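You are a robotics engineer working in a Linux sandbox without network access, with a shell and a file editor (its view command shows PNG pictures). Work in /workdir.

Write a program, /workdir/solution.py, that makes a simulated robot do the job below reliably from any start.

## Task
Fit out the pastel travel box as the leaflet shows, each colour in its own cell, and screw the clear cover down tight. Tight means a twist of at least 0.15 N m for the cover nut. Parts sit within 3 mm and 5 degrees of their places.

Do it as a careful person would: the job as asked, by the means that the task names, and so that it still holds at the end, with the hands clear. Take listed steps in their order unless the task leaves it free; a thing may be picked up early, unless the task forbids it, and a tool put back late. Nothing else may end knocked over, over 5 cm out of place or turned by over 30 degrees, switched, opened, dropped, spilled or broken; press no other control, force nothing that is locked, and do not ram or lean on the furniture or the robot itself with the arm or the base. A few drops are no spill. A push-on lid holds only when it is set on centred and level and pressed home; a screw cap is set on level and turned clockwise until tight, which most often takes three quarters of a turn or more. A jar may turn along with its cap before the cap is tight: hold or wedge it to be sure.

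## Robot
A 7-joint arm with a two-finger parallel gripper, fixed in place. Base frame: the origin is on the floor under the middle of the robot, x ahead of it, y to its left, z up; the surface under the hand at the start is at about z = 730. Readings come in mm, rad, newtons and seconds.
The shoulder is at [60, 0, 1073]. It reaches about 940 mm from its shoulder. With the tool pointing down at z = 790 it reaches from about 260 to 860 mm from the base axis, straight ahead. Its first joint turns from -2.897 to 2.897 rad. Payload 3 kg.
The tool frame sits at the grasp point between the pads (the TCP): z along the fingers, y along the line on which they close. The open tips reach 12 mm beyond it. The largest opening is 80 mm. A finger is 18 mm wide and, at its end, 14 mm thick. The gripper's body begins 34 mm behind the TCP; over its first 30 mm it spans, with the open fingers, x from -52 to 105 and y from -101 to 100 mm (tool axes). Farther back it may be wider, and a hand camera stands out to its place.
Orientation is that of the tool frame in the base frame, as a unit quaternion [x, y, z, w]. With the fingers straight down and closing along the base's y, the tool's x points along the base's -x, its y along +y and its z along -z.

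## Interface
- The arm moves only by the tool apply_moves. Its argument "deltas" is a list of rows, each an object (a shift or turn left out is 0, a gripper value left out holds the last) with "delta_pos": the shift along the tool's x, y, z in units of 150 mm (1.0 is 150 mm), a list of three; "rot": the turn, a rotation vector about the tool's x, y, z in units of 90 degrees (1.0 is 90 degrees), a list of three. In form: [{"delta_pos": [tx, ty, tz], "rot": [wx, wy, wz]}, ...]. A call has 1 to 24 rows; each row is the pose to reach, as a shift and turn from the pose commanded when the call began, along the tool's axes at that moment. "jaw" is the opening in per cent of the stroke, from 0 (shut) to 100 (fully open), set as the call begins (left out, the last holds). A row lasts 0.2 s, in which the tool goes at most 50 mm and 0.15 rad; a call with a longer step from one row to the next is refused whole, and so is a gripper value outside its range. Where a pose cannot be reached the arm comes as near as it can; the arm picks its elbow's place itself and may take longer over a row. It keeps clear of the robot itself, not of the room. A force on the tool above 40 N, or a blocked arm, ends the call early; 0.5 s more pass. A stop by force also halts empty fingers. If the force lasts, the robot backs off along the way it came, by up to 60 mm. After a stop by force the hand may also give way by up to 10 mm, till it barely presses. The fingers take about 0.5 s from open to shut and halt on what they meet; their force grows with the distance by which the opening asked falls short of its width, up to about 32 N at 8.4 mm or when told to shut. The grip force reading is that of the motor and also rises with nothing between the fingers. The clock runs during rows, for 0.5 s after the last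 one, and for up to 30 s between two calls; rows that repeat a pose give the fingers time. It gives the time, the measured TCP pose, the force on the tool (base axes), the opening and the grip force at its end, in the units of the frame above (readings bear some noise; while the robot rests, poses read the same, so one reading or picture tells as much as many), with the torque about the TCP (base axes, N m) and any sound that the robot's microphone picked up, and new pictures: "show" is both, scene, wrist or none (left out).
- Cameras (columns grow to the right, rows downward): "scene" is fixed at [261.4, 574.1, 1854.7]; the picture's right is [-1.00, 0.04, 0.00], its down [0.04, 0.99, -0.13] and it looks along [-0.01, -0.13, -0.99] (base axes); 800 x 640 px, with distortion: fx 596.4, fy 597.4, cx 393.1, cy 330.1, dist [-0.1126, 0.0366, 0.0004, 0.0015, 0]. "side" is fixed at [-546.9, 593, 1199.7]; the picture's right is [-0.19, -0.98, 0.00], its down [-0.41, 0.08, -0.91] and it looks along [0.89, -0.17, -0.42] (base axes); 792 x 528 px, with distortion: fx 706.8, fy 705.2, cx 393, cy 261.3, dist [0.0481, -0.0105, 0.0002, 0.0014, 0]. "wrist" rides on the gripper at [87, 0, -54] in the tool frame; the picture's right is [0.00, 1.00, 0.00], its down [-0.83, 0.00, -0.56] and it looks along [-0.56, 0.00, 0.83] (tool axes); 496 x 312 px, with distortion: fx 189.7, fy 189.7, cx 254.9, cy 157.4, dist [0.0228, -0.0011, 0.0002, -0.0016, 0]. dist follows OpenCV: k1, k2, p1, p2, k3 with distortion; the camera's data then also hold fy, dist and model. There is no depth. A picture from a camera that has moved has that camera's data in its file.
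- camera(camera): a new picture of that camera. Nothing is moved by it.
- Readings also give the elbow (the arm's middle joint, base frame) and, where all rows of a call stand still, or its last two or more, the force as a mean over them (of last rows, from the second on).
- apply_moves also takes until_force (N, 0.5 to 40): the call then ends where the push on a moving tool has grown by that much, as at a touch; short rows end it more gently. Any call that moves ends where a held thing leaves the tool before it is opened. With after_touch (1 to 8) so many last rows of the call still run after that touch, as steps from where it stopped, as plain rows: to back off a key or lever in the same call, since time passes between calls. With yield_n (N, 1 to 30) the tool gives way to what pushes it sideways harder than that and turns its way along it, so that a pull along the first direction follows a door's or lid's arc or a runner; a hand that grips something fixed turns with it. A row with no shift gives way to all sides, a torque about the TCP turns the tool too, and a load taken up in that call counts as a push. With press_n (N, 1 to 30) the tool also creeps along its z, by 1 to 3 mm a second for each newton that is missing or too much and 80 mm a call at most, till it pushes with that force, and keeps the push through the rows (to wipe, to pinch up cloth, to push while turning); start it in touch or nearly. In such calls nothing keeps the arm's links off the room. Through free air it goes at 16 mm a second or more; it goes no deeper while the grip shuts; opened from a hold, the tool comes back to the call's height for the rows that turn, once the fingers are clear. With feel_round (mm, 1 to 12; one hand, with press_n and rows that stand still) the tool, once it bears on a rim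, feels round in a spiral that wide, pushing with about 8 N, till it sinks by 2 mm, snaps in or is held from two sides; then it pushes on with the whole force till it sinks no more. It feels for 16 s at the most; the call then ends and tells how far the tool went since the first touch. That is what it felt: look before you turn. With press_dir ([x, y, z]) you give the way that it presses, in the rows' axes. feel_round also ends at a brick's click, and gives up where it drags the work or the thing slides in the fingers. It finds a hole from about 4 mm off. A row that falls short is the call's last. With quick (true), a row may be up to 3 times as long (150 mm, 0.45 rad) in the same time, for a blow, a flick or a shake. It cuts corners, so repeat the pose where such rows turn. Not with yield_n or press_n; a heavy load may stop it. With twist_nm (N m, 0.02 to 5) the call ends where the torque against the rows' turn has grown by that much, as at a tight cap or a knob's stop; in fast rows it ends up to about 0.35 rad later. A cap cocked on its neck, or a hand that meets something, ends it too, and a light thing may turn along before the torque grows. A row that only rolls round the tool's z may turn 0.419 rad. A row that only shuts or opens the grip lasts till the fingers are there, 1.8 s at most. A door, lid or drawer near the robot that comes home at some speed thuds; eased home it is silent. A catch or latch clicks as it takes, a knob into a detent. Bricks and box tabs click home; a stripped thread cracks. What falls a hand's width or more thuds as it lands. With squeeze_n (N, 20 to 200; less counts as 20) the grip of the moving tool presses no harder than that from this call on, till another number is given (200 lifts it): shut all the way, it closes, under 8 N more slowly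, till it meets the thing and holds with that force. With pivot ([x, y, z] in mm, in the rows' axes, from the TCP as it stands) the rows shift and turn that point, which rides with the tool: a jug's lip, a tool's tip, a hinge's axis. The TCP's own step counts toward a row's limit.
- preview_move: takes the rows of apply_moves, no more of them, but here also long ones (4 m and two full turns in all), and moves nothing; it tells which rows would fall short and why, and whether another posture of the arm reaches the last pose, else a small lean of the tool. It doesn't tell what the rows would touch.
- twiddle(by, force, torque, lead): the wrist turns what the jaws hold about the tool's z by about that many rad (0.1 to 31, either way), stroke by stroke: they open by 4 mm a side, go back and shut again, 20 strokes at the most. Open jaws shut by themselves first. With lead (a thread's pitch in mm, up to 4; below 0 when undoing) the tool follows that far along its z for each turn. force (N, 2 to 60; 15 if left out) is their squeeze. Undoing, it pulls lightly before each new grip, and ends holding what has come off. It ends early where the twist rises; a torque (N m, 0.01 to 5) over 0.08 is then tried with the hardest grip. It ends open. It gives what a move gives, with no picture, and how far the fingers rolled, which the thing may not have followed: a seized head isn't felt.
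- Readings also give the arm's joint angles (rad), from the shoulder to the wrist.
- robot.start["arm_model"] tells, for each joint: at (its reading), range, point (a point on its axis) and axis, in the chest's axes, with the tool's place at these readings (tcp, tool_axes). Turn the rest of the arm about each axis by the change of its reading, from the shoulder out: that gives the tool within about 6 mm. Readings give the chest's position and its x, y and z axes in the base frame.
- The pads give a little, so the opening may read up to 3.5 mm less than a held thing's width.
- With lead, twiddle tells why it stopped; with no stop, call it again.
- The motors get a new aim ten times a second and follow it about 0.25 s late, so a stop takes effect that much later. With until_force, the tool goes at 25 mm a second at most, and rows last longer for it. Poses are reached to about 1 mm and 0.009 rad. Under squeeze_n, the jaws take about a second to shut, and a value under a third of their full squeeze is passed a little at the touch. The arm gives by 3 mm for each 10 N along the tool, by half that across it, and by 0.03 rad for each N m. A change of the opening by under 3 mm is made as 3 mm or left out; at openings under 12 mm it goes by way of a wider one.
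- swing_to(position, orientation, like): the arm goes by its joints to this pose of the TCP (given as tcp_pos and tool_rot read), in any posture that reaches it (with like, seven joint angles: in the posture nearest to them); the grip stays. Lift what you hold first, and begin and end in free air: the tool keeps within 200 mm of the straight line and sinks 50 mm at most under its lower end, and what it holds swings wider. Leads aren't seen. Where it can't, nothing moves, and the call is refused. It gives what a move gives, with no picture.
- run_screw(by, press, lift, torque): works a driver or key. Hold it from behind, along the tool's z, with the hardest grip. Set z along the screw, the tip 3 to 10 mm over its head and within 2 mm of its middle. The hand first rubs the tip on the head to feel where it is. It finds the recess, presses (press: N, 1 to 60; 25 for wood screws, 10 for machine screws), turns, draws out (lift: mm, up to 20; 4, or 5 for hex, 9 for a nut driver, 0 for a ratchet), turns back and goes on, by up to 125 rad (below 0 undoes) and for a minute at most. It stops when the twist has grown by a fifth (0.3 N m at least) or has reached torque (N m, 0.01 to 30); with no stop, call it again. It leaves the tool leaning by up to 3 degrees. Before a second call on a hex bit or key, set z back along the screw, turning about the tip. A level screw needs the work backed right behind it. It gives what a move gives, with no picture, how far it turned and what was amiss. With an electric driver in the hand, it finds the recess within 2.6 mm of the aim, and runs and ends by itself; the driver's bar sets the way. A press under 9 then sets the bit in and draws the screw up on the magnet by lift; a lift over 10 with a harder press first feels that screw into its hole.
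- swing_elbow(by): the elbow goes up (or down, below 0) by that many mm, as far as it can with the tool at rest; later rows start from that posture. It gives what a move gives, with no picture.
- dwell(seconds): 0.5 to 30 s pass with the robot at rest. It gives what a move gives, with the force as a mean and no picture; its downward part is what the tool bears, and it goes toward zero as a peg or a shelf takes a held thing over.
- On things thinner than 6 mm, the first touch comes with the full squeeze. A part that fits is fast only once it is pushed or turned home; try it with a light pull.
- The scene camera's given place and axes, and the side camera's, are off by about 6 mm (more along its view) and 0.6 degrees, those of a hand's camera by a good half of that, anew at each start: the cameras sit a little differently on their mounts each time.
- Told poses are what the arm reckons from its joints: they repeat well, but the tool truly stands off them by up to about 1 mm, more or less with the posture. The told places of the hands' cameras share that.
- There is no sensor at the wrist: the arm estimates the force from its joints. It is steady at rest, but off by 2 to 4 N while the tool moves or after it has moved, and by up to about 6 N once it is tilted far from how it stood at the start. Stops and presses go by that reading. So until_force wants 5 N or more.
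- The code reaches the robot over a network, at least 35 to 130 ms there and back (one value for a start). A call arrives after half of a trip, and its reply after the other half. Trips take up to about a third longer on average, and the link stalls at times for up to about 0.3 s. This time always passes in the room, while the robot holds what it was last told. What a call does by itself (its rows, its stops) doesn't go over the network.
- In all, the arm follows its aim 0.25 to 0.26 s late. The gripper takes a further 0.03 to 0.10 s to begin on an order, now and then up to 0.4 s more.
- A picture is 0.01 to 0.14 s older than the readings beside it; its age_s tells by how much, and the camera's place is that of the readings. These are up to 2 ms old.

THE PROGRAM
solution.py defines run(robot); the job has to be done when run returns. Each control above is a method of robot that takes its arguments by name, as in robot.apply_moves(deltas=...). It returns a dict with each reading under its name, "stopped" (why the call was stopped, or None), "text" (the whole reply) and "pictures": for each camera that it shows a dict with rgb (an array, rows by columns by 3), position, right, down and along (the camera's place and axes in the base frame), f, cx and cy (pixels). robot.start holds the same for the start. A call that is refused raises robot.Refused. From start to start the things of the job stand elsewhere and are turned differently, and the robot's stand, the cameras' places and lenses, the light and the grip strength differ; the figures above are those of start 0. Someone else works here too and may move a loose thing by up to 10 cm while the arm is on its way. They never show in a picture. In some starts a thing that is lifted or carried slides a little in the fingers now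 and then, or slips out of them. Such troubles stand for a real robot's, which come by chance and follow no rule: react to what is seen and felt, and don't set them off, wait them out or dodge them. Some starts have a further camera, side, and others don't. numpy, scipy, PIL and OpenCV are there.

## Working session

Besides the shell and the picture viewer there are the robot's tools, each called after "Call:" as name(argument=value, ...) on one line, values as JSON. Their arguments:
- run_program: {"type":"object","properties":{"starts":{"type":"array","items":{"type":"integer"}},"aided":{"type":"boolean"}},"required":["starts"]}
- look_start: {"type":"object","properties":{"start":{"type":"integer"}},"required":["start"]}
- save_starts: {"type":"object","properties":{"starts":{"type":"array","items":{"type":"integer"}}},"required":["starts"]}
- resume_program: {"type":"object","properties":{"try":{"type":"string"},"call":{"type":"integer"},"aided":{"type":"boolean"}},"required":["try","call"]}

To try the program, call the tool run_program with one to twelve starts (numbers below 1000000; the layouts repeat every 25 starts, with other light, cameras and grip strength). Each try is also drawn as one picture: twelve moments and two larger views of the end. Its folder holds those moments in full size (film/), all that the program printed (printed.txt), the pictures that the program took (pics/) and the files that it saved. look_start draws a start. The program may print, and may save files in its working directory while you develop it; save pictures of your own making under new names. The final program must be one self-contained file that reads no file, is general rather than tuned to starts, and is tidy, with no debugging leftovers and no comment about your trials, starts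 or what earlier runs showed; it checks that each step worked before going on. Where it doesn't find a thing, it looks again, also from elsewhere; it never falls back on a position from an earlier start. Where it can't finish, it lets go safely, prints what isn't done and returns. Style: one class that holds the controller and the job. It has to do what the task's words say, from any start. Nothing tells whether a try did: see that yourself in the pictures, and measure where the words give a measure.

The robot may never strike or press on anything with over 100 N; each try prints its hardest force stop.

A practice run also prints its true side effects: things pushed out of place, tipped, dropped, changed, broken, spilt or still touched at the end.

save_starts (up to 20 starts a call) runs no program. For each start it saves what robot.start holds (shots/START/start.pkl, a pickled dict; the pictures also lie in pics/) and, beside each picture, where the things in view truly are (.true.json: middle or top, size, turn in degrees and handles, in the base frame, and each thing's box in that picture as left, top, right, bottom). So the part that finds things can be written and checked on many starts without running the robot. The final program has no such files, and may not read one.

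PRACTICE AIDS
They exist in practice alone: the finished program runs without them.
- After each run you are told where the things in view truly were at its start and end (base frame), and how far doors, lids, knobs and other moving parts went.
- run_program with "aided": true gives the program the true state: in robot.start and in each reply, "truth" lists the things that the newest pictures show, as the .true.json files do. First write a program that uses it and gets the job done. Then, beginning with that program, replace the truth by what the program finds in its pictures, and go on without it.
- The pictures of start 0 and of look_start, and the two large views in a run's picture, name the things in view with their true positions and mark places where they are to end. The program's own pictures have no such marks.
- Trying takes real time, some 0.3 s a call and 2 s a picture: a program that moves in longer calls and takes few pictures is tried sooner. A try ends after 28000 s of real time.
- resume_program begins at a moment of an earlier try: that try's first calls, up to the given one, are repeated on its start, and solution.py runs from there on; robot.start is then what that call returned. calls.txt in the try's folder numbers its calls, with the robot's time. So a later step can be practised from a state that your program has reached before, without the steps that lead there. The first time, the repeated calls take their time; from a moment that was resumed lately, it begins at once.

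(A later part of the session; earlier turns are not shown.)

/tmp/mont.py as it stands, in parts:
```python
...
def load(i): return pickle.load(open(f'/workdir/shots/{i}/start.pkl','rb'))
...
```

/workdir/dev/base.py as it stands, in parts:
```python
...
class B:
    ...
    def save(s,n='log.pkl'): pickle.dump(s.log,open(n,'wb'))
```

Call:
run_program(starts=[0], aided=true)

```text
start 0: the program ran to its end; ended at 59 s after 65 calls; force stops 0; side effects: none; picture: runs/003_start0/film.png
truly, at the start (base frame, mm): pastel travel box middle [429.0, 387.0, 764.0], turned -45.0 degrees; short divider middle [203.0, 771.0, 745.0], turned 126.0 degrees; short divider middle [448.0, 571.0, 747.0], turned -45.0 degrees; short divider middle [593.0, 404.0, 747.0], turned -45.0 degrees; long divider middle [327.0, 284.0, 747.0], turned -45.0 degrees; long divider middle [352.0, 310.0, 747.0], turned -45.0 degrees; jumbo pastel middle [215.0, 587.0, 748.0], turned -46.0 degrees; jumbo pastel middle [98.0, 517.0, 748.0], turned 58.0 degrees; jumbo pastel middle [150.0, 436.0, 748.0], turned 30.0 degrees; jumbo pastel middle [122.0, 667.0, 748.0], turned -89.0 degrees; jumbo pastel middle [51.0, 560.0, 748.0], turned 67.0 degrees; jumbo pastel middle [375.0, 713.0, 748.0], turned -93.0 degrees; jumbo pastel middle [175.0, 634.0, 748.0], turned 51.0 degrees; jumbo pastel middle [315.0, 571.0, 748.0], turned -49.0 degrees; jumbo pastel middle [186.0, 525.0, 748.0], turned -101.0 degrees; jumbo pastel middle [273.0, 696.0, 748.0], turned -106.0 degrees
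truly, at the end (base frame, mm): pastel travel box middle [426.0, 398.0, 764.0], turned -47.0 degrees; short divider middle [203.0, 771.0, 745.0], turned 126.0 degrees; short divider middle [448.0, 571.0, 747.0], turned -45.0 degrees; short divider middle [593.0, 404.0, 747.0], turned -45.0 degrees; long divider middle [327.0, 284.0, 747.0], turned -45.0 degrees; long divider middle [352.0, 310.0, 747.0], turned -45.0 degrees; jumbo pastel middle [215.0, 587.0, 748.0], turned -46.0 degrees; jumbo pastel middle [98.0, 517.0, 748.0], turned 58.0 degrees; jumbo pastel middle [150.0, 436.0, 748.0], turned 30.0 degrees; jumbo pastel middle [122.0, 667.0, 748.0], turned -89.0 degrees; jumbo pastel middle [51.0, 560.0, 748.0], turned 67.0 degrees; jumbo pastel middle [375.0, 713.0, 748.0], turned -93.0 degrees; jumbo pastel middle [175.0, 634.0, 748.0], turned 51.0 degrees; jumbo pastel middle [315.0, 571.0, 748.0], turned -49.0 degrees; jumbo pastel middle [186.0, 525.0, 748.0], turned -101.0 degrees; jumbo pastel middle [273.0, 696.0, 748.0], turned -106.0 degrees
1.0, -0.7] [1.162, 0.728, -0.38, 1.813, 0.415, 0.684, -0.241] 80.2
go [429.  570.8 939. ] err [ 1.   -0.15 -0.9 ] [ 0.0021 -0.0034 -0.0014] None 35.7 [0.5, -0.4, 0.0] [1.492, 0.471, -0.489, 2.014, 0.291, 0.291, 0.051] 80.2
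go [520.9 478.9 939. ] err [-0.32 -0.22  0.2 ] [-0.0029 -0.0039  0.0023] None 37.1 [-0.6, 1.5, -0.8] [1.223, 0.41, -0.398, 2.073, 0.415, 0.272, -0.279] 80.2
go [612.8 387.  939. ] err [ 0.05  0.6  -0.1 ] [0.0023 0.0051 0.0019] None 38.5 [-0.8, 0.0, 1.4] [0.904, 0.422, -0.281, 2.014, 0.543, 0.328, -0.595] 80.2
go [641.1 457.7 999. ] err [ 0.57 -0.51 -0.3 ] [-0.0039  0.0009 -0.0024] None 39.8 [0.3, -0.7, -0.4] [1.011, 0.51, -0.387, 1.73, 0.429, 0.534, -0.401] 80.2
go [485.6 613.3 999. ] err [0.43 0.13 0.2 ] [-0.0039 -0.0033 -0.005 ] None 41.6 [0.8, -0.9, -0.3] [1.386, 0.546, -0.468, 1.703, 0.258, 0.525, 0.049] 80.2
go [429. 387. 939.] err [ 0.3  0.5 -1.6] [0.0083 0.0008 0.0029] None 43.9 [-1.1, 0.6, 0.5] [1.319, 0.091, -0.471, 2.546, 0.225, 0.075, -0.15] 80.2
go [627. 189. 889.] err [-0.69  0.49  1.3 ] [-0.0011 -0.0026 -0.0014] None 46.8 [0.0, -0.2, -1.3] [0.873, 0.457, -0.567, 2.033, 0.354, 0.744, -0.696] 80.2
go [627. 189. 799.] err [-0.49 -1.01 -0.4 ] [-0.0045  0.0003  0.005 ] None 48.8 [1.0, 0.2, -0.7] [0.794, 0.648, -0.466, 2.004, 0.49, 0.606, -0.792] 80.2
go [549.2 111.2 789. ] err [ 0.29  0.47 -0.2 ] [0.0037 0.0015 0.0005] None 50.0 [0.2, 0.5, -0.9] [0.771, 0.485, -0.475, 2.34, 0.56, 0.421, -0.96] 80.2
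go [704.8 111.2 789. ] err [ 0.13 -0.63  0.2 ] [-0.0023  0.0055 -0.0014] None 51.5 [-0.8, -0.2, -0.9] [0.6, 0.801, -0.466, 1.751, 0.508, 0.719, -0.92] 80.2
go [690.6  97.1 789. ] err [-0.23  0.51 -1.1 ] [ 0.0017 -0.0022 -0.005 ] None 53.9 [1.2, 0.5, -0.1] [0.749, 0.833, -0.635, 1.812, 0.71, 0.737, -0.012] 80.2
go [231. 585. 889.] err [-1.81 -1.49 -1.  ] [-0.0014 -0.0071  0.0005] None 57.9 [1.2, 0.3, -1.7] [1.751, 0.469, -0.482, 1.993, 0.304, 0.75, 0.302] 80.2
go [146.2 669.8 839. ] err [-0.46 -0.24  0.  ] [-0.0041  0.0048 -0.0014] None 59.4 [1.2, 0.1, -1.2] [1.787, 0.728, -0.394, 1.686, 0.367, 0.806, 0.442] 80.2
time_s: 59.4
tcp_pos: [145.7, 669.6, 839.0]
tool_rot: [-0.382, 0.924, -0.001, -0.003]
ft_force: [1.2, 0.1, -1.2]
moment: [0.02, 0.12, 0.08]
width: 80.2
gripper_force: 0.1
joint angles: [1.787, 0.728, -0.394, 1.686, 0.367, 0.806, 0.442]
elbow: [33.0, 266.9, 1258.1]
joints allow a turn about the tool's z of: [1.92, -4.712]
chest position: [-0.1, 0.0, 1073.1]
chest axes: [[1.0, 0.0, 0.0], [0.0, 1.0, -0.0001], [0.0, 0.0001, 1.0]]
```

```bash
cd /workdir; ls runs/003_start0 runs/003_start0/film; ls runs/003_start0/pics | head -8; cut -c1-200 runs/003_start0/printed.txt | sed -n 2,30p; head -5 runs/003_start0/calls.txt | cut -c1-300
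```

```text
runs/003_start0:
calls.txt
film
film.png
log.pkl
pics
printed.txt
solution.py

runs/003_start0/film:
00_0s.png
01_4s.png
02_9s.png
03_15s.png
04_23s.png
05_28s.png
06_33s.png
07_39s.png
08_44s.png
09_50s.png
10_58s.png
11_59s.png
000_scene.json
000_scene.png
000_side.json
000_side.png
000_wrist.json
000_wrist.png
002_wrist.json
002_wrist.png
go [ 322.9  280.9 1039. ] err [-0.23  0.07  0.  ] [0.0018 0.0008 0.0031] None 2.0 [-1.0, 0.5, -0.3] [1.103, -0.482, -0.276, 2.627, -0.15, 0.986, 0.15] 80.2
{'stopped': None, 'text': 'taken', 'taken': ''}
go [ 195.7  153.7 1089. ] err [-0.05  0.65 -0.3 ] [-0.0003 -0.0045  0.0005] None 3.6 [1.0, 1.7, -1.5] [1.033, -1.258, -0.138, 2.915, -0.136, 1.48, 0.218] 80.2
go [414.9 372.9 889. ] err [ 0.04 -2.06 -0.9 ] [-0.006   0.004   0.0023] None 6.3 [-1.2, 0.1, 0.1] [1.1, 0.206, -0.286, 2.347, 0.098, 0.607, -0.049] 80.2
go [429. 387. 839.] err [0.6 0.8 0.6] [-0.0018 -0.0008 -0.0084] None 7.4 [-1.7, -0.5, 0.6] [1.11, 0.372, -0.284, 2.269, 0.202, 0.525, -0.108] 80.2
go [365.4 464.8 809. ] err [ 0.04 -0.28  0.1 ] [ 0.0045 -0.0003  0.0031] None 8.7 [0.9, -0.5, -0.7] [1.216, 0.48, -0.211, 2.189, 0.211, 0.487, 0.054] 80.2
go [436.1 394.1 809. ] err [-0.87  0.63  0.5 ] [-0.0008  0.0018  0.0005] None 9.9 [-1.8, 0.3, -0.2] [1.052, 0.459, -0.223, 2.225, 0.218, 0.478, -0.129] 80.2
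go [506.8 323.4 809. ] err [-0.18  0.24 -0.2 ] [-0.0008  0.0018  0.0005] None 11.2 [-0.5, -0.4, -1.3] [0.909, 0.478, -0.264, 2.199, 0.258, 0.494, -0.339] 80.2
go [499.7 316.3 809. ] err [ 0.09 -0.69  0.  ] [ 0.006 -0.002 -0.006] None 13.2 [0.1, 1.1, -1.2] [1.051, 0.482, -0.396, 2.231, 0.394, 0.49, 0.353] 80.2
go [499.7 316.3 809. ] err [ 0.39  0.11 -0.1 ] [-0.0034 -0.0029 -0.0005] None 15.1 [-0.6, -0.4, -0.3] [1.22, 0.529, -0.555, 2.213, 0.546, 0.532, 1.033] 80.2
go [429. 387. 809.] err [-0.9 -0.6 -0.3] [-0.0034 -0.0029  0.004 ] None 16.3 [0.4, -0.8, -0.5] [1.389, 0.504, -0.534, 2.246, 0.515, 0.51, 1.236] 80.2
go [429. 387. 869.] err [-0.1  0.3  0.3] [0.0023 0.0055 0.0058] None 17.4 [-1.1, 1.5, -1.5] [1.489, 0.367, -0.663, 2.264, 0.4, 0.623, 1.309] 80.2
go [429. 387. 869.] err [ 0.6 -0.3  0.2] [-0.002 -0.006 -0.004] None 19.3 [0.7, -0.1, -1.0] [1.34, 0.332, -0.517, 2.272, 0.281, 0.597, 0.618] 80.2
go [429. 387. 869.] err [ 0.3 -0.2  0. ] [0.0028 0.0028 0.0028] None 22.5 [-0.1, -0.2, -0.2] [1.063, 0.295, -0.248, 2.278, 0.141, 0.581, -0.867] 80.2
go [429. 387. 869.] err [0.  0.2 0. ] [-0.0011  0.0026 -0.005 ] None 24.5 [-0.4, 0.8, -1.6] [0.962, 0.291, -0.148, 2.276, 0.08, 0.583, -1.597] 80.2
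go [358.3 457.7 809. ] err [-0.69  0.39 -0.4 ] [ 0.0034  0.0029 -0.0005] None 25.9 [0.3, -1.2, -0.3] [1.073, 0.452, -0.073, 2.225, 0.079, 0.464, -1.419] 80.2
go [330. 486. 809.] err [ 0.29 -0.89 -0.2 ] [ 0.     -0.0028 -0.0057] None 28.0 [1.5, -0.5, 0.5] [1.309, 0.482, -0.23, 2.187, 0.222, 0.492, -0.656] 80.2
go [358.3 316.3 799. ] err [1.71 0.61 0.9 ] [ 0.0023 -0.0055  0.005 ] None 29.8 [0.6, 1.1, -1.5] [1.295, 0.309, -0.401, 2.58, 0.415, 0.295, -0.278] 80.2
go [393.6 563.8 799. ] err [-2.04  0.82 -2.2 ] [-0.0063 -0.0004  0.0068] None 31.9 [-1.0, -2.0, -0.3] [1.363, 0.75, -0.347, 1.765, 0.365, 0.696, 0.026] 80.2
go [506.8 464.8 799. ] err [ 0.12 -1.08  0.2 ] [ 0.0032  0.0078 -0.004 ] None 33.3 [-0.2, 1.0, -0.7] [1.162, 0.728, -0.38, 1.813, 0.415, 0.684, -0.241] 80.2
go [429.  570.8 939. ] err [ 1.   -0.15 -0.9 ] [ 0.0021 -0.0034 -0.0014] None 35.7 [0.5, -0.4, 0.0] [1.492, 0.471, -0.489, 2.014, 0.291, 0.291, 0.051] 80.2
go [520.9 478.9 939. ] err [-0.32 -0.22  0.2 ] [-0.0029 -0.0039  0.0023] None 37.1 [-0.6, 1.5, -0.8] [1.223, 0.41, -0.398, 2.073, 0.415, 0.272, -0.279] 80.2
go [612.8 387.  939. ] err [ 0.05  0.6  -0.1 ] [0.0023 0.0051 0.0019] None 38.5 [-0.8, 0.0, 1.4] [0.904, 0.422, -0.281, 2.014, 0.543, 0.328, -0.595] 80.2
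go [641.1 457.7 999. ] err [ 0.57 -0.51 -0.3 ] [-0.0039  0.0009 -0.0024] None 39.8 [0.3, -0.7, -0.4] [1.011, 0.51, -0.387, 1.73, 0.429, 0.534, -0.401] 80.2
go [485.6 613.3 999. ] err [0.43 0.13 0.2 ] [-0.0039 -0.0033 -0.005 ] None 41.6 [0.8, -0.9, -0.3] [1.386, 0.546, -0.468, 1.703, 0.258, 0.525, 0.049] 80.2
go [429. 387. 939.] err [ 0.3  0.5 -1.6] [0.0083 0.0008 0.0029] None 43.9 [-1.1, 0.6, 0.5] [1.319, 0.091, -0.471, 2.546, 0.225, 0.075, -0.15] 80.2
go [627. 189. 889.] err [-0.69  0.49  1.3 ] [-0.0011 -0.0026 -0.0014] None 46.8 [0.0, -0.2, -1.3] [0.873, 0.457, -0.567, 2.033, 0.354, 0.744, -0.696] 80.2
go [627. 189. 799.] err [-0.49 -1.01 -0.4 ] [-0.0045  0.0003  0.005 ] None 48.8 [1.0, 0.2, -0.7] [0.794, 0.648, -0.466, 2.004, 0.49, 0.606, -0.792] 80.2
go [549.2 111.2 789. ] err [ 0.29  0.47 -0.2 ] [0.0037 0.0015 0.0005] None 50.0 [0.2, 0.5, -0.9] [0.771, 0.485, -0.475, 2.34, 0.56, 0.421, -0.96] 80.2
1 2.0 s apply_moves
2 2.0 s camera
3 3.6 s apply_moves
4 3.7 s camera
5 3.8 s camera
```

View /workdir/runs/003_start0/film.png

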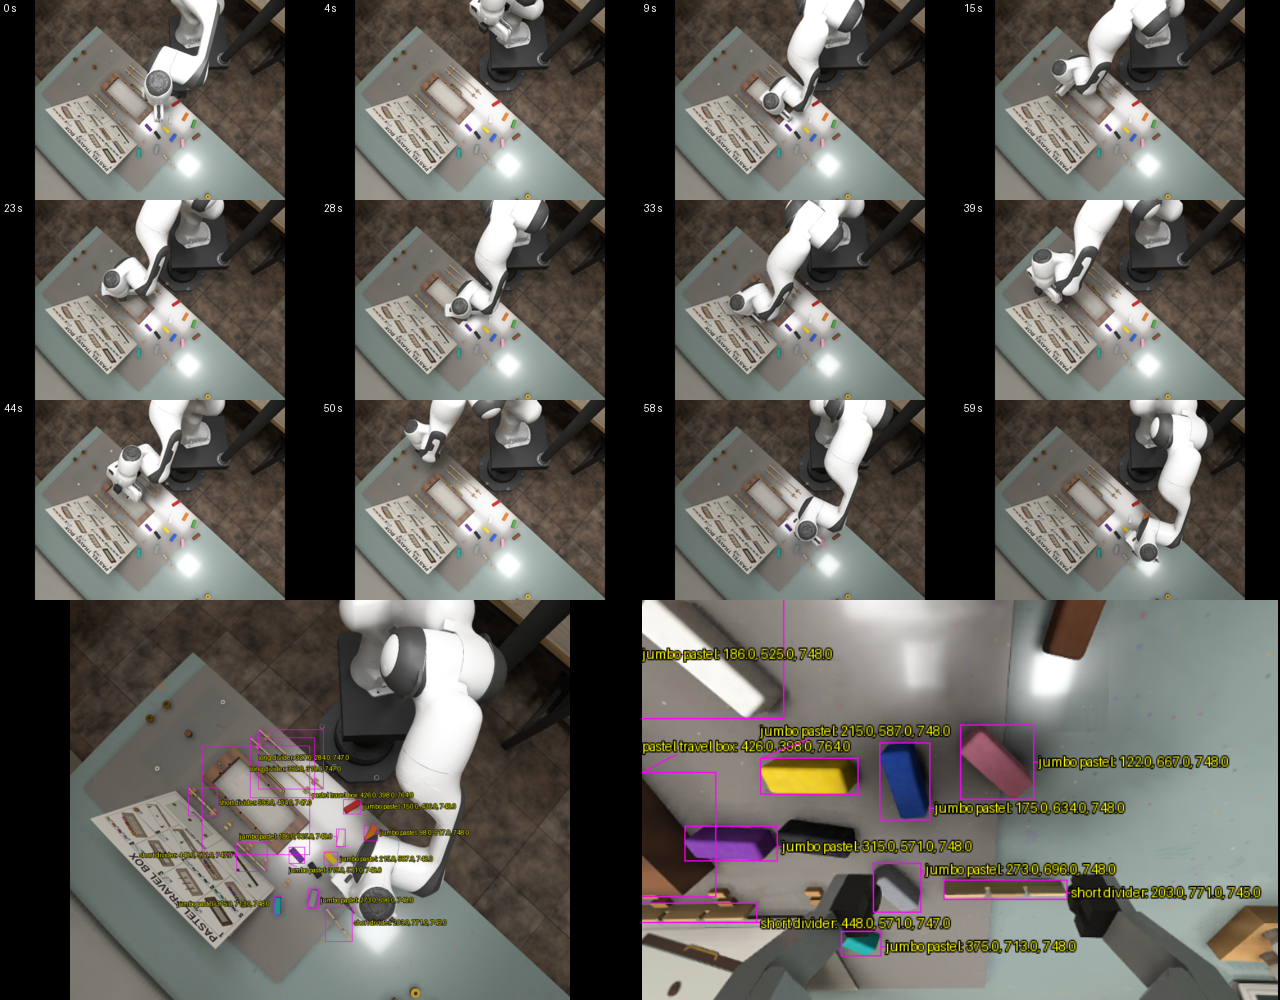

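```bash
cd /workdir; cat > dev/sheet.py <<'E'
import pickle,sys,numpy as np,cv2
from PIL import Image
def sheet(ims,out,cols=3,sc=1.3,labels=None):
    o=[]
    for k,im in enumerate(ims):
        im=cv2.resize(im,None,fx=sc,fy=sc,interpolation=cv2.INTER_CUBIC)
        if labels: cv2.putText(im,str(labels[k]),(5,16),0,.5,(255,255,0),1)
        o.append(im)
    h=max(i.shape[0] for i in o); w=max(i.shape[1] for i in o)
    o=[np.pad(i,((0,h-i.shape[0]),(0,w-i.shape[1]),(0,0))) for i in o]
    while len(o)%cols: o.append(o[0]*0)
    Image.fromarray(np.vstack([np.hstack(o[i:i+cols]) for i in range(0,len(o),cols)])).save(out)
if __name__=='__main__':
    L=pickle.load(open(sys.argv[1],'rb')); idx=eval(sys.argv[2]); cols=int(sys.argv[3]); sc=float(sys.argv[4])
    sheet([L[i]['rgb'] for i in idx],'/tmp/a.png',cols,sc,[f"{i} {L[i].get('tag','')}" for i in idx])
E
python3 dev/sheet.py runs/003_start0/log.pkl "[3,4,5,6,7,8,9,10,11,17,18,19]" 3 1.3; cp /tmp/a.png /tmp/b.png;  python3 dev/sheet.py runs/003_start0/log.pkl "[20,21,22,23,24,25]" 2 2; cp /tmp/a.png /tmp/c.png; python3 dev/sheet.py runs/003_start0/log.pkl "[26,27,28,29,30,31]" 3 1.3
```

```text
(no output)
```

View /tmp/b.png

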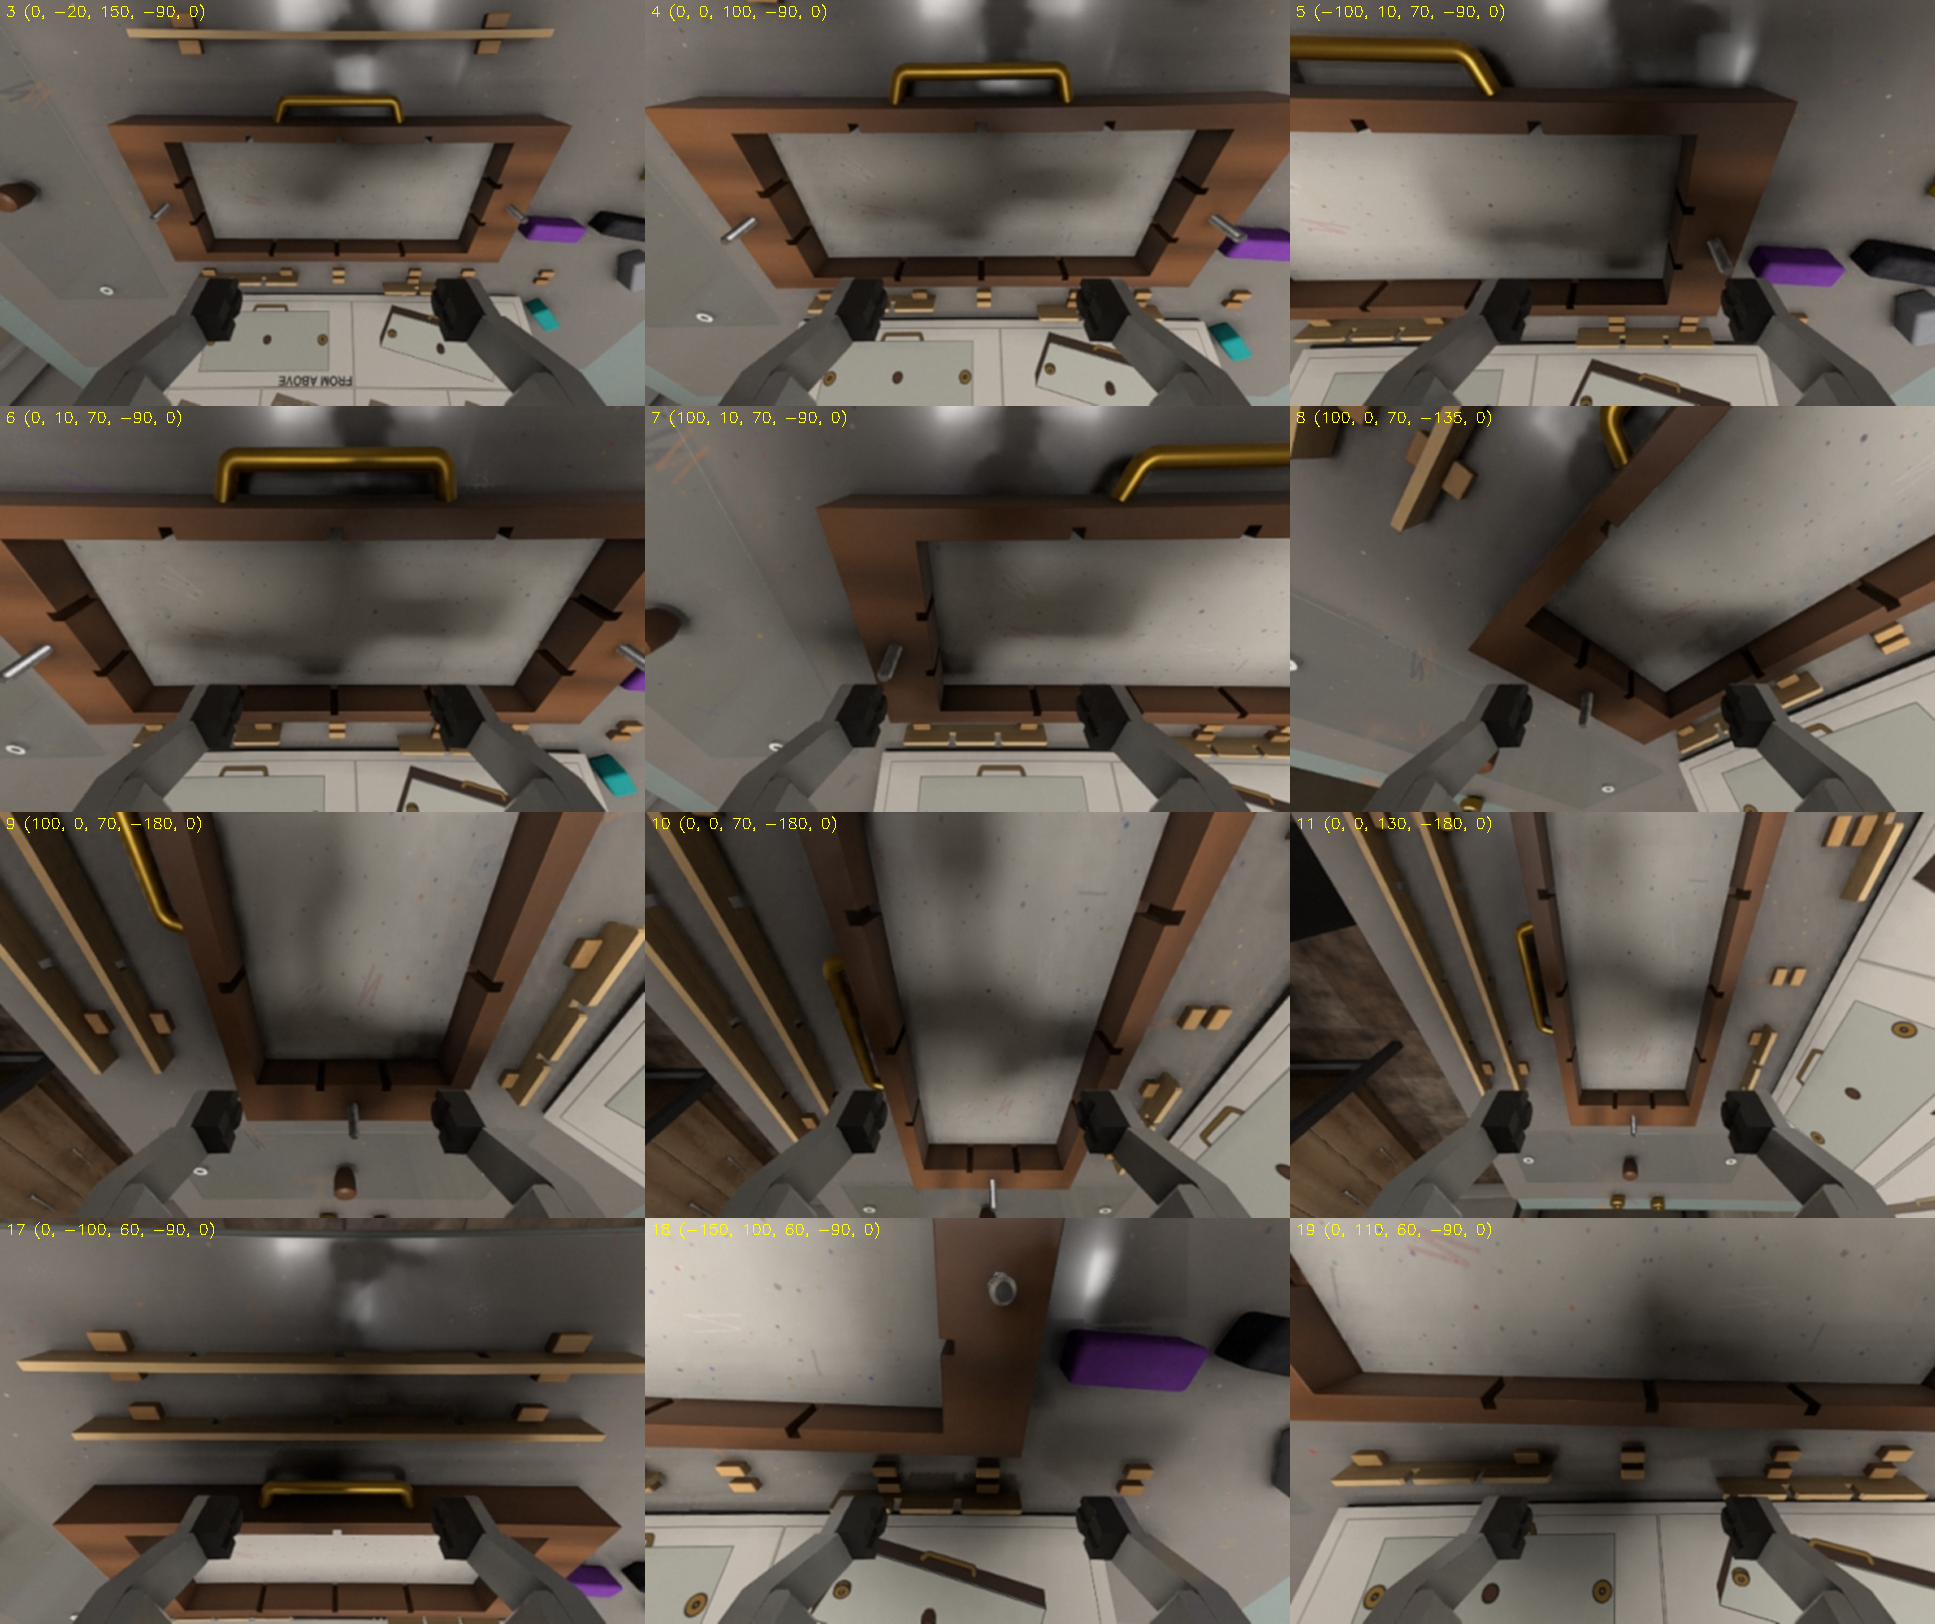

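View /tmp/c.png

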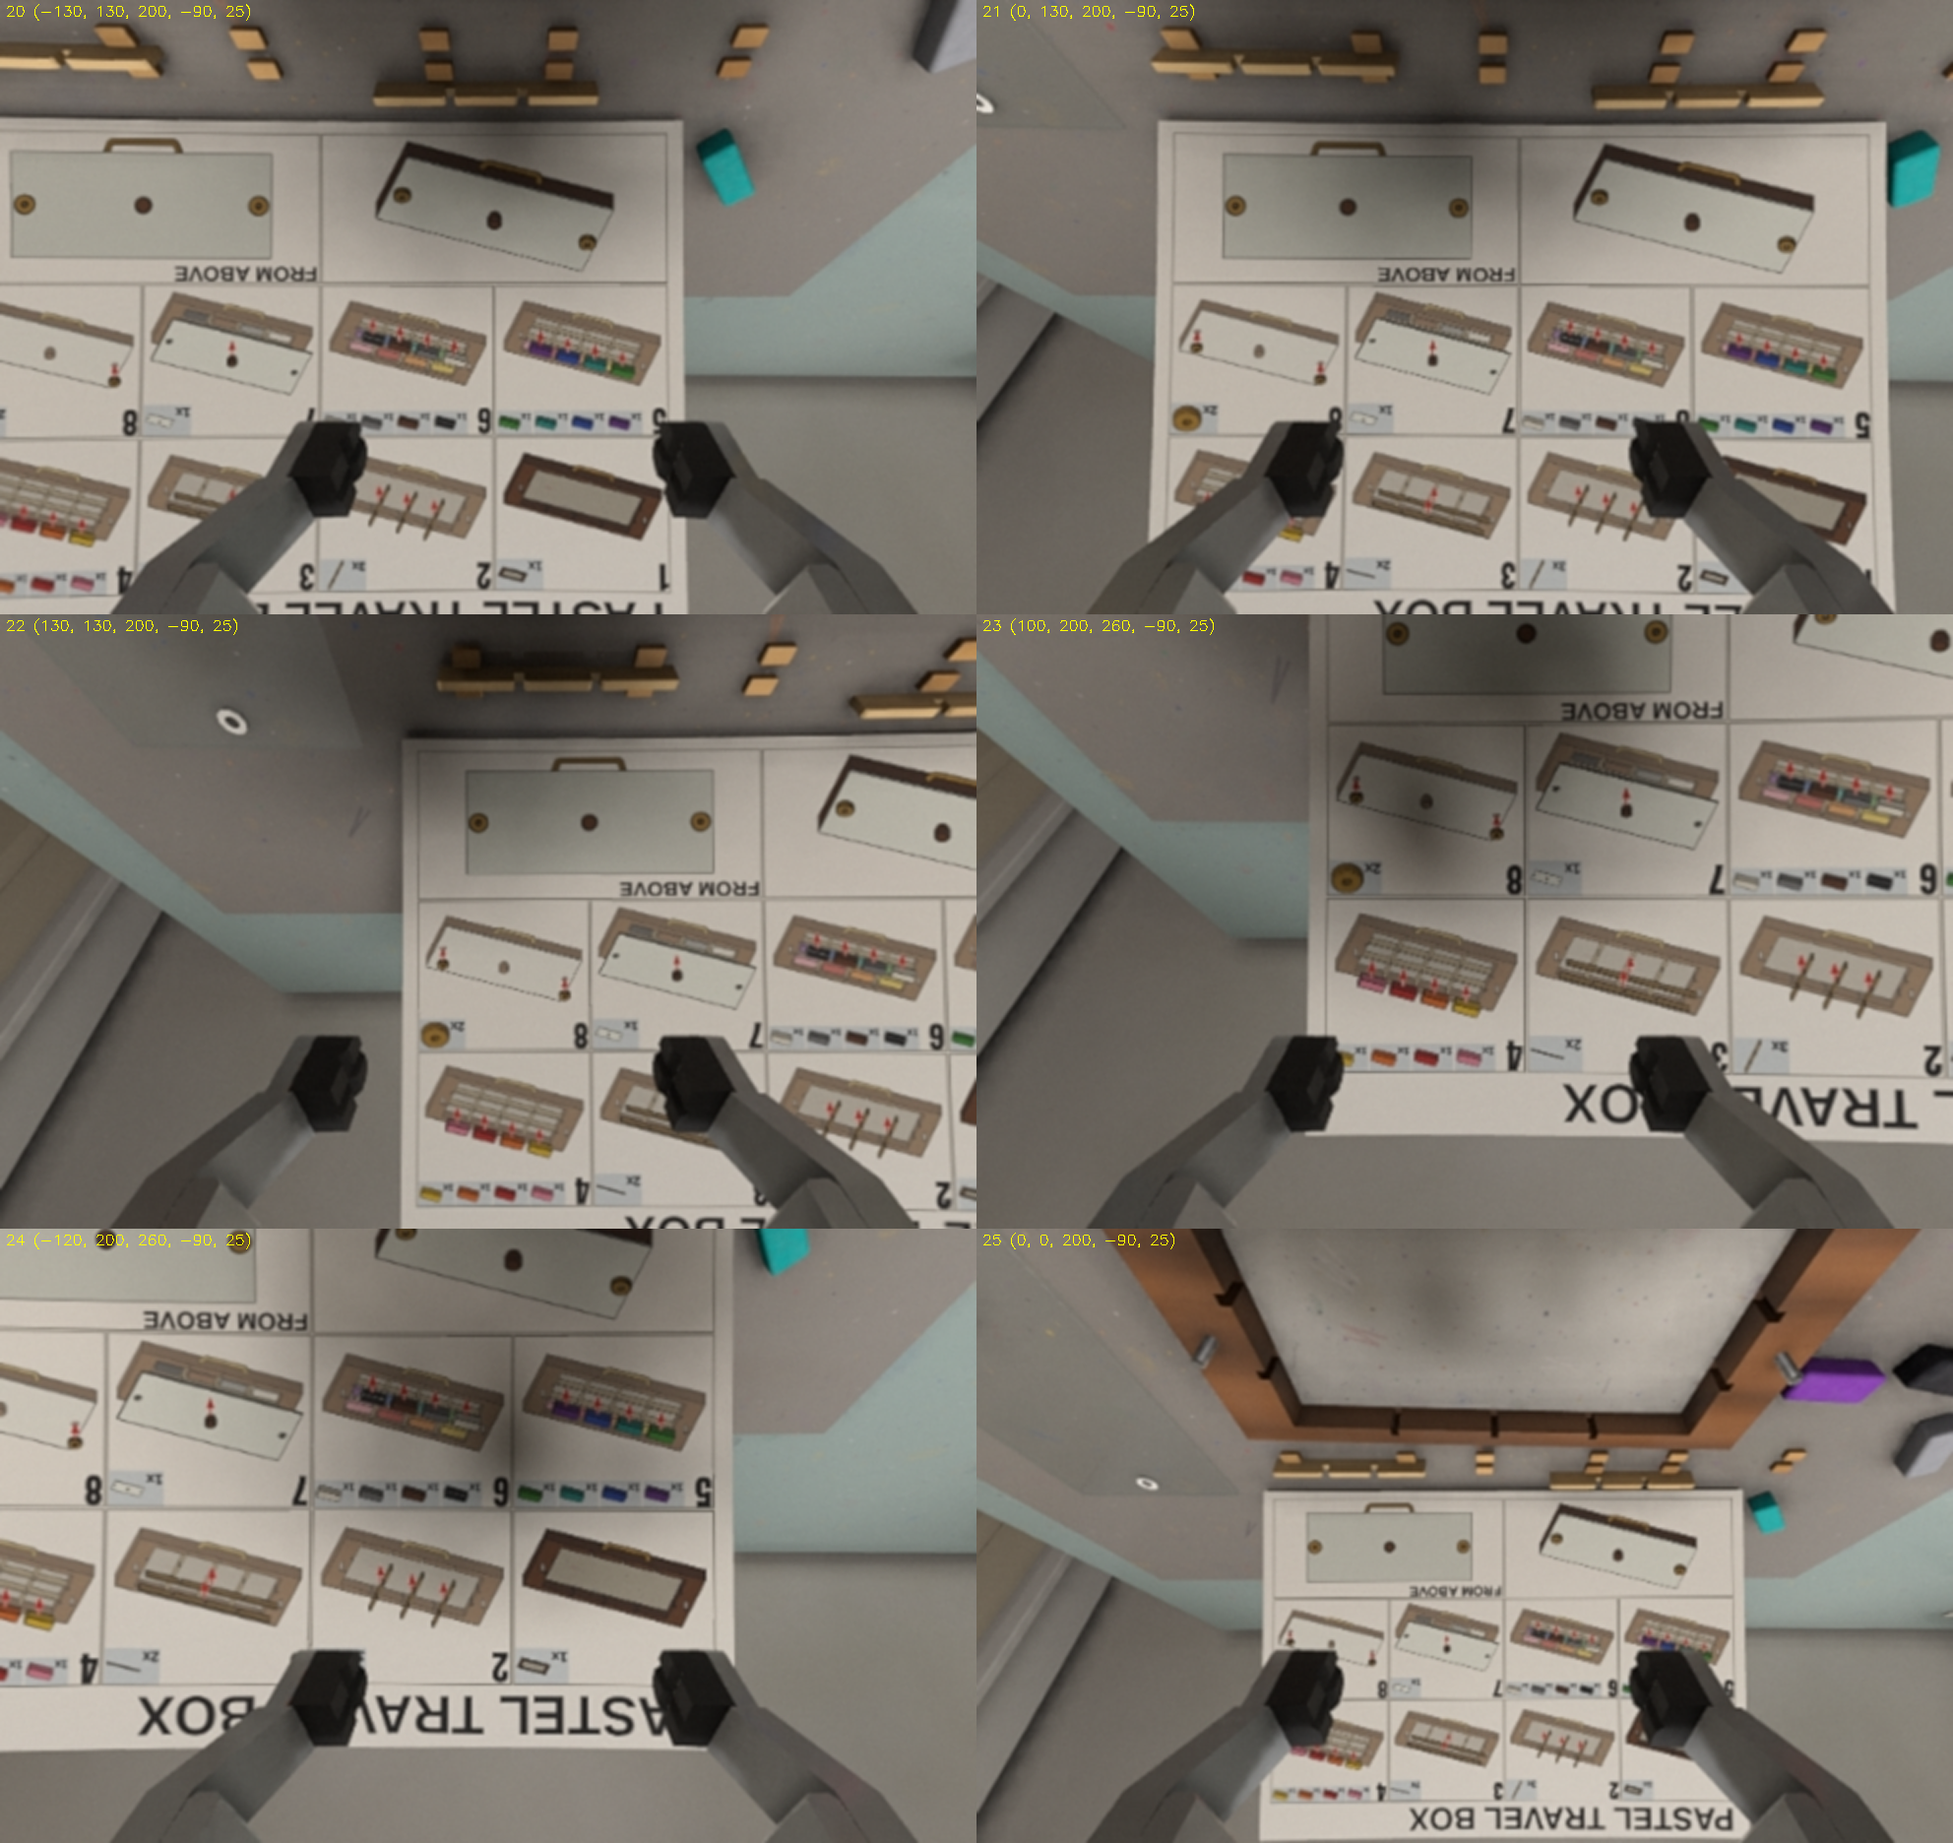

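View /tmp/a.png

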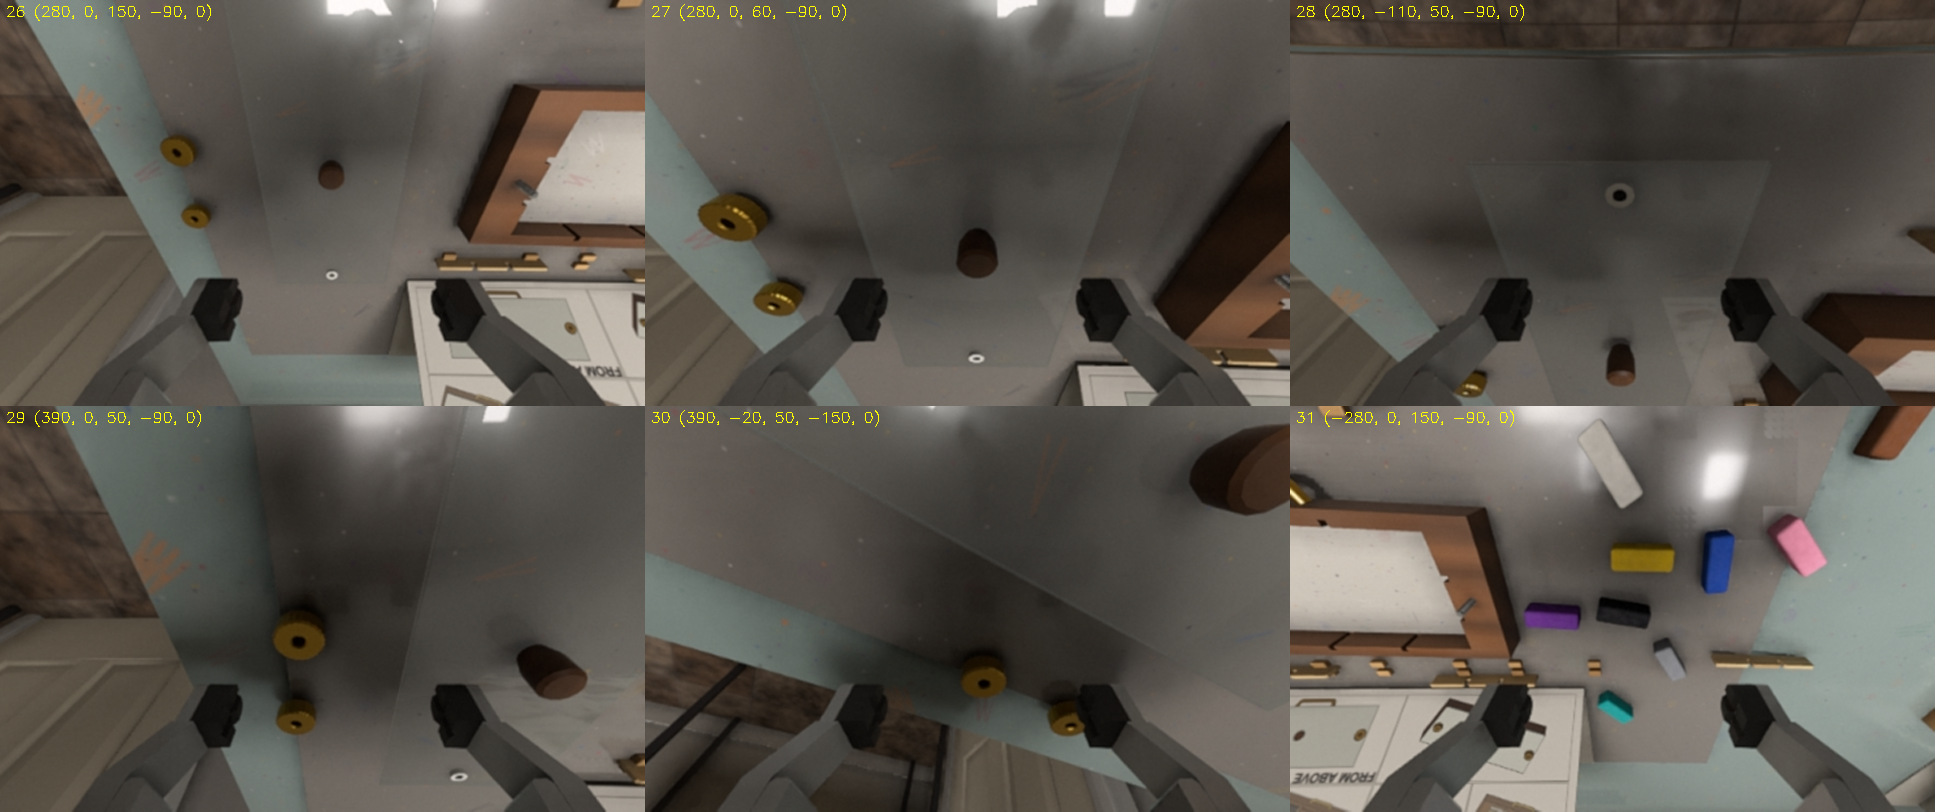

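```bash
cd /workdir; cat > dev/cam.py <<'E'
import numpy as np, cv2, pickle
from scipy.spatial.transform import Rotation as Rot
from scipy.ndimage import map_coordinates
from scipy.optimize import least_squares
def pose(v,he=None):
    R=np.column_stack([v['right'],v['down'],v['along']]); u,_,w=np.linalg.svd(R); R=u@w; p=np.array(v['position'],float)
    if he is not None: p=p+R@he[:3]; R=R@Rot.from_rotvec(he[3:]).as_matrix()
    return p,R
def proj(v,P,he=None):
    p,R=pose(v,he); Q=(np.asarray(P,float)-p)@R; z=np.maximum(Q[...,2],1e-3)
    x=Q[...,0]/z; y=Q[...,1]/z; k1,k2,p1,p2,k3=v['dist']; r=np.minimum(x*x+y*y,4); g=1+r*(k1+r*(k2+r*k3))
    return np.stack([v['f']*(x*g+2*p1*x*y+p2*(r+2*x*x))+v['cx'],v['fy']*(y*g+p1*(r+2*y*y)+2*p2*x*y)+v['cy']],-1)
def ray(v,px,he=None):
    K=np.array([[v['f'],0,v['cx']],[0,v['fy'],v['cy']],[0,0,1]]); px=np.asarray(px,float)
    q=cv2.undistortPoints(px.reshape(-1,1,2),K,np.array(v['dist'])).reshape(-1,2); p,R=pose(v,he)
    return p,(np.c_[q,np.ones(len(q))]@R.T).reshape(px.shape[:-1]+(3,))
def onz(v,px,z,he=None):
    p,d=ray(v,px,he); return p+d*((z-p[2])/d[...,2:3])
def tri(obs,he=None):
    A=np.zeros((3,3)); b=np.zeros(3)
    for v,px in obs:
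        p,d=ray(v,px,he); d/=np.linalg.norm(d); M=np.eye(3)-np.outer(d,d); A+=M; b+=M@p
    return np.linalg.solve(A,b)
def ortho(v,o,ex,ey,xs,ys,he=None):
    X,Y=np.meshgrid(xs,ys); px=proj(v,o+X[...,None]*ex+Y[...,None]*ey,he).astype(np.float32)
    return cv2.remap(v['rgb'],px[...,0],px[...,1],cv2.INTER_CUBIC)
E
cat > dev/geo.py <<'E'
import sys; sys.path.insert(0,'/workdir/dev')
from cam import *; from sheet import sheet
L=pickle.load(open('runs/003_start0/log.pkl','rb'))
V=[L[i] for i in range(3,18)]
# params: he6, x,y,yaw, z0(top), OL,OW,IL,IW,depth
x=np.array([0,0,0,0,0,0,429+7.07,387+7.07,np.radians(-45),769,160,67,126,55,22.])
def edges(x):
    OL,OW,IL,IW,D=x[10:15]; E=[]
    t=np.linspace(-.95,.95,40); t2=np.linspace(-.92,.92,20)
    for s in(1,-1):
        E.append((np.c_[t*OL,0*t+s*OW,0*t],[1,0,0],[0,s,0],'o')); E.append((np.c_[0*t2+s*OL,t2*OW,0*t2],[0,1,0],[s,0,0],'o'))
        E.append((np.c_[t*IL,0*t+s*IW,0*t],[1,0,0],[0,-s,0],'i')); E.append((np.c_[0*t2+s*IL,t2*IW,0*t2],[0,1,0],[-s,0,0],'i'))
        E.append((np.c_[t*IL,0*t+s*IW,0*t-D],[1,0,0],[0,-s,0],'f')); E.append((np.c_[0*t2+s*IL,t2*IW,0*t2-D],[0,1,0],[-s,0,0],'f'))
    return E
def Wd(x,P): return np.asarray(P,float)@Rot.from_euler('z',x[8]).as_matrix().T+[x[6],x[7],x[9]]
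def fingers(px): 
    return (px[:,1]>205)&((np.abs(px[:,0]-255)>62))
for it,rad in enumerate([8,6,4,3,2,2]):
    obs=[]
    for v in V:
        im=v['rgb'].astype(float); c=Rot.from_euler('z',-x[8]).apply(pose(v,x[:6])[0]-[x[6],x[7],x[9]])
        for k,(P,t,n,kind) in enumerate(edges(x)):
            f=(c-P[0])@np.array(n)
            if kind=='f' and f<15: continue
            if kind in 'io' and -3<f<15: continue
            if it<2 and kind!='f' and f>0: continue
            a=proj(v,Wd(x,P),x[:6]); d=proj(v,Wd(x,P+t),x[:6])-a; d/=np.linalg.norm(d,axis=1)[:,None]+1e-9; nn=np.c_[-d[:,1],d[:,0]]
            s=np.arange(-rad,rad+.01,.25); q=a[:,None]+nn[:,None]*s[None,:,None]
            g=lambda q:np.stack([map_coordinates(im[...,ch],[q[...,1],q[...,0]],order=1) for ch in range(3)],-1)
            G=np.linalg.norm(sum(g(q+nn[:,None]*1+d[:,None]*u)-g(q-nn[:,None]*1+d[:,None]*u) for u in(-1,0,1))/3,axis=-1)
            from scipy.ndimage import gaussian_filter1d
            G=gaussian_filter1d(G,2,axis=1); j=G.argmax(1)
            ok=(G.max(1)>12)&(j>0)&(j<len(s)-1)&(a[:,0]>8)&(a[:,0]<488)&(a[:,1]>8)&(a[:,1]<304)&~fingers(a)
            obs.append((v,k,ok,a+nn*s[j][:,None],nn))
    def res(x):
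        E=edges(x); return np.concatenate([((proj(v,Wd(x,E[k][0]),x[:6])-q)*nn).sum(1)[ok] for v,k,ok,q,nn in obs])
    r=least_squares(res,x,loss='cauchy',f_scale=.5,x_scale=np.r_[1,1,1,.005,.005,.005,1,1,.005,np.ones(6)]); x=r.x; print(np.round(x,4),len(r.fun),np.median(abs(r.fun)))
np.save('/tmp/x0.npy',x)
ex=Rot.from_euler('z',x[8]).as_matrix(); o=Wd(x,[0,0,0])
ims=[ortho(L[i],o,ex[:,0],ex[:,1],np.arange(-170,170,.2),np.arange(80,-100,-.2),x[:6]) for i in (6,10)]
sheet(ims,'/tmp/a.png',1,1)
E
python3 dev/geo.py
```

```text
[-1.765400e+00 -1.522430e+01  2.461240e+01  3.400000e-03 -2.000000e-03
 -2.100000e-03  4.352244e+02  3.947298e+02 -7.838000e-01  7.387634e+02
  1.603859e+02  6.727280e+01  1.258745e+02  5.486070e+01  2.059590e+01] 1761 0.21029389678790522
[-1.738400e+00 -1.367620e+01  2.227220e+01  3.400000e-03 -2.100000e-03
 -2.200000e-03  4.352438e+02  3.947362e+02 -7.839000e-01  7.415687e+02
  1.604101e+02  6.727570e+01  1.259233e+02  5.489060e+01  2.064520e+01] 1769 0.2417212158185336
[-1.826400e+00 -1.724980e+01  2.708570e+01  2.200000e-03 -1.600000e-03
 -2.100000e-03  4.351940e+02  3.947389e+02 -7.840000e-01  7.359872e+02
  1.600763e+02  6.698190e+01  1.260906e+02  5.505420e+01  2.113020e+01] 2585 0.2325908896360635
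[-1.830400e+00 -1.634210e+01  2.577600e+01  2.300000e-03 -1.500000e-03
 -2.100000e-03  4.351995e+02  3.947512e+02 -7.840000e-01  7.375720e+02
  1.600957e+02  6.698070e+01  1.261045e+02  5.505290e+01  2.114020e+01] 2579 0.2487434916527202
[-1.817800e+00 -1.571960e+01  2.488320e+01  2.400000e-03 -1.600000e-03
 -2.100000e-03  4.352019e+02  3.947600e+02 -7.840000e-01  7.386330e+02
  1.601048e+02  6.697850e+01  1.261199e+02  5.505560e+01  2.114460e+01] 2547 0.24771459766680987
[-1.819900e+00 -1.598250e+01  2.526370e+01  2.300000e-03 -1.600000e-03
 -2.100000e-03  4.352063e+02  3.947553e+02 -7.840000e-01  7.381800e+02
  1.601125e+02  6.697660e+01  1.261172e+02  5.505730e+01  2.115000e+01] 2548 0.24965958474417718
```

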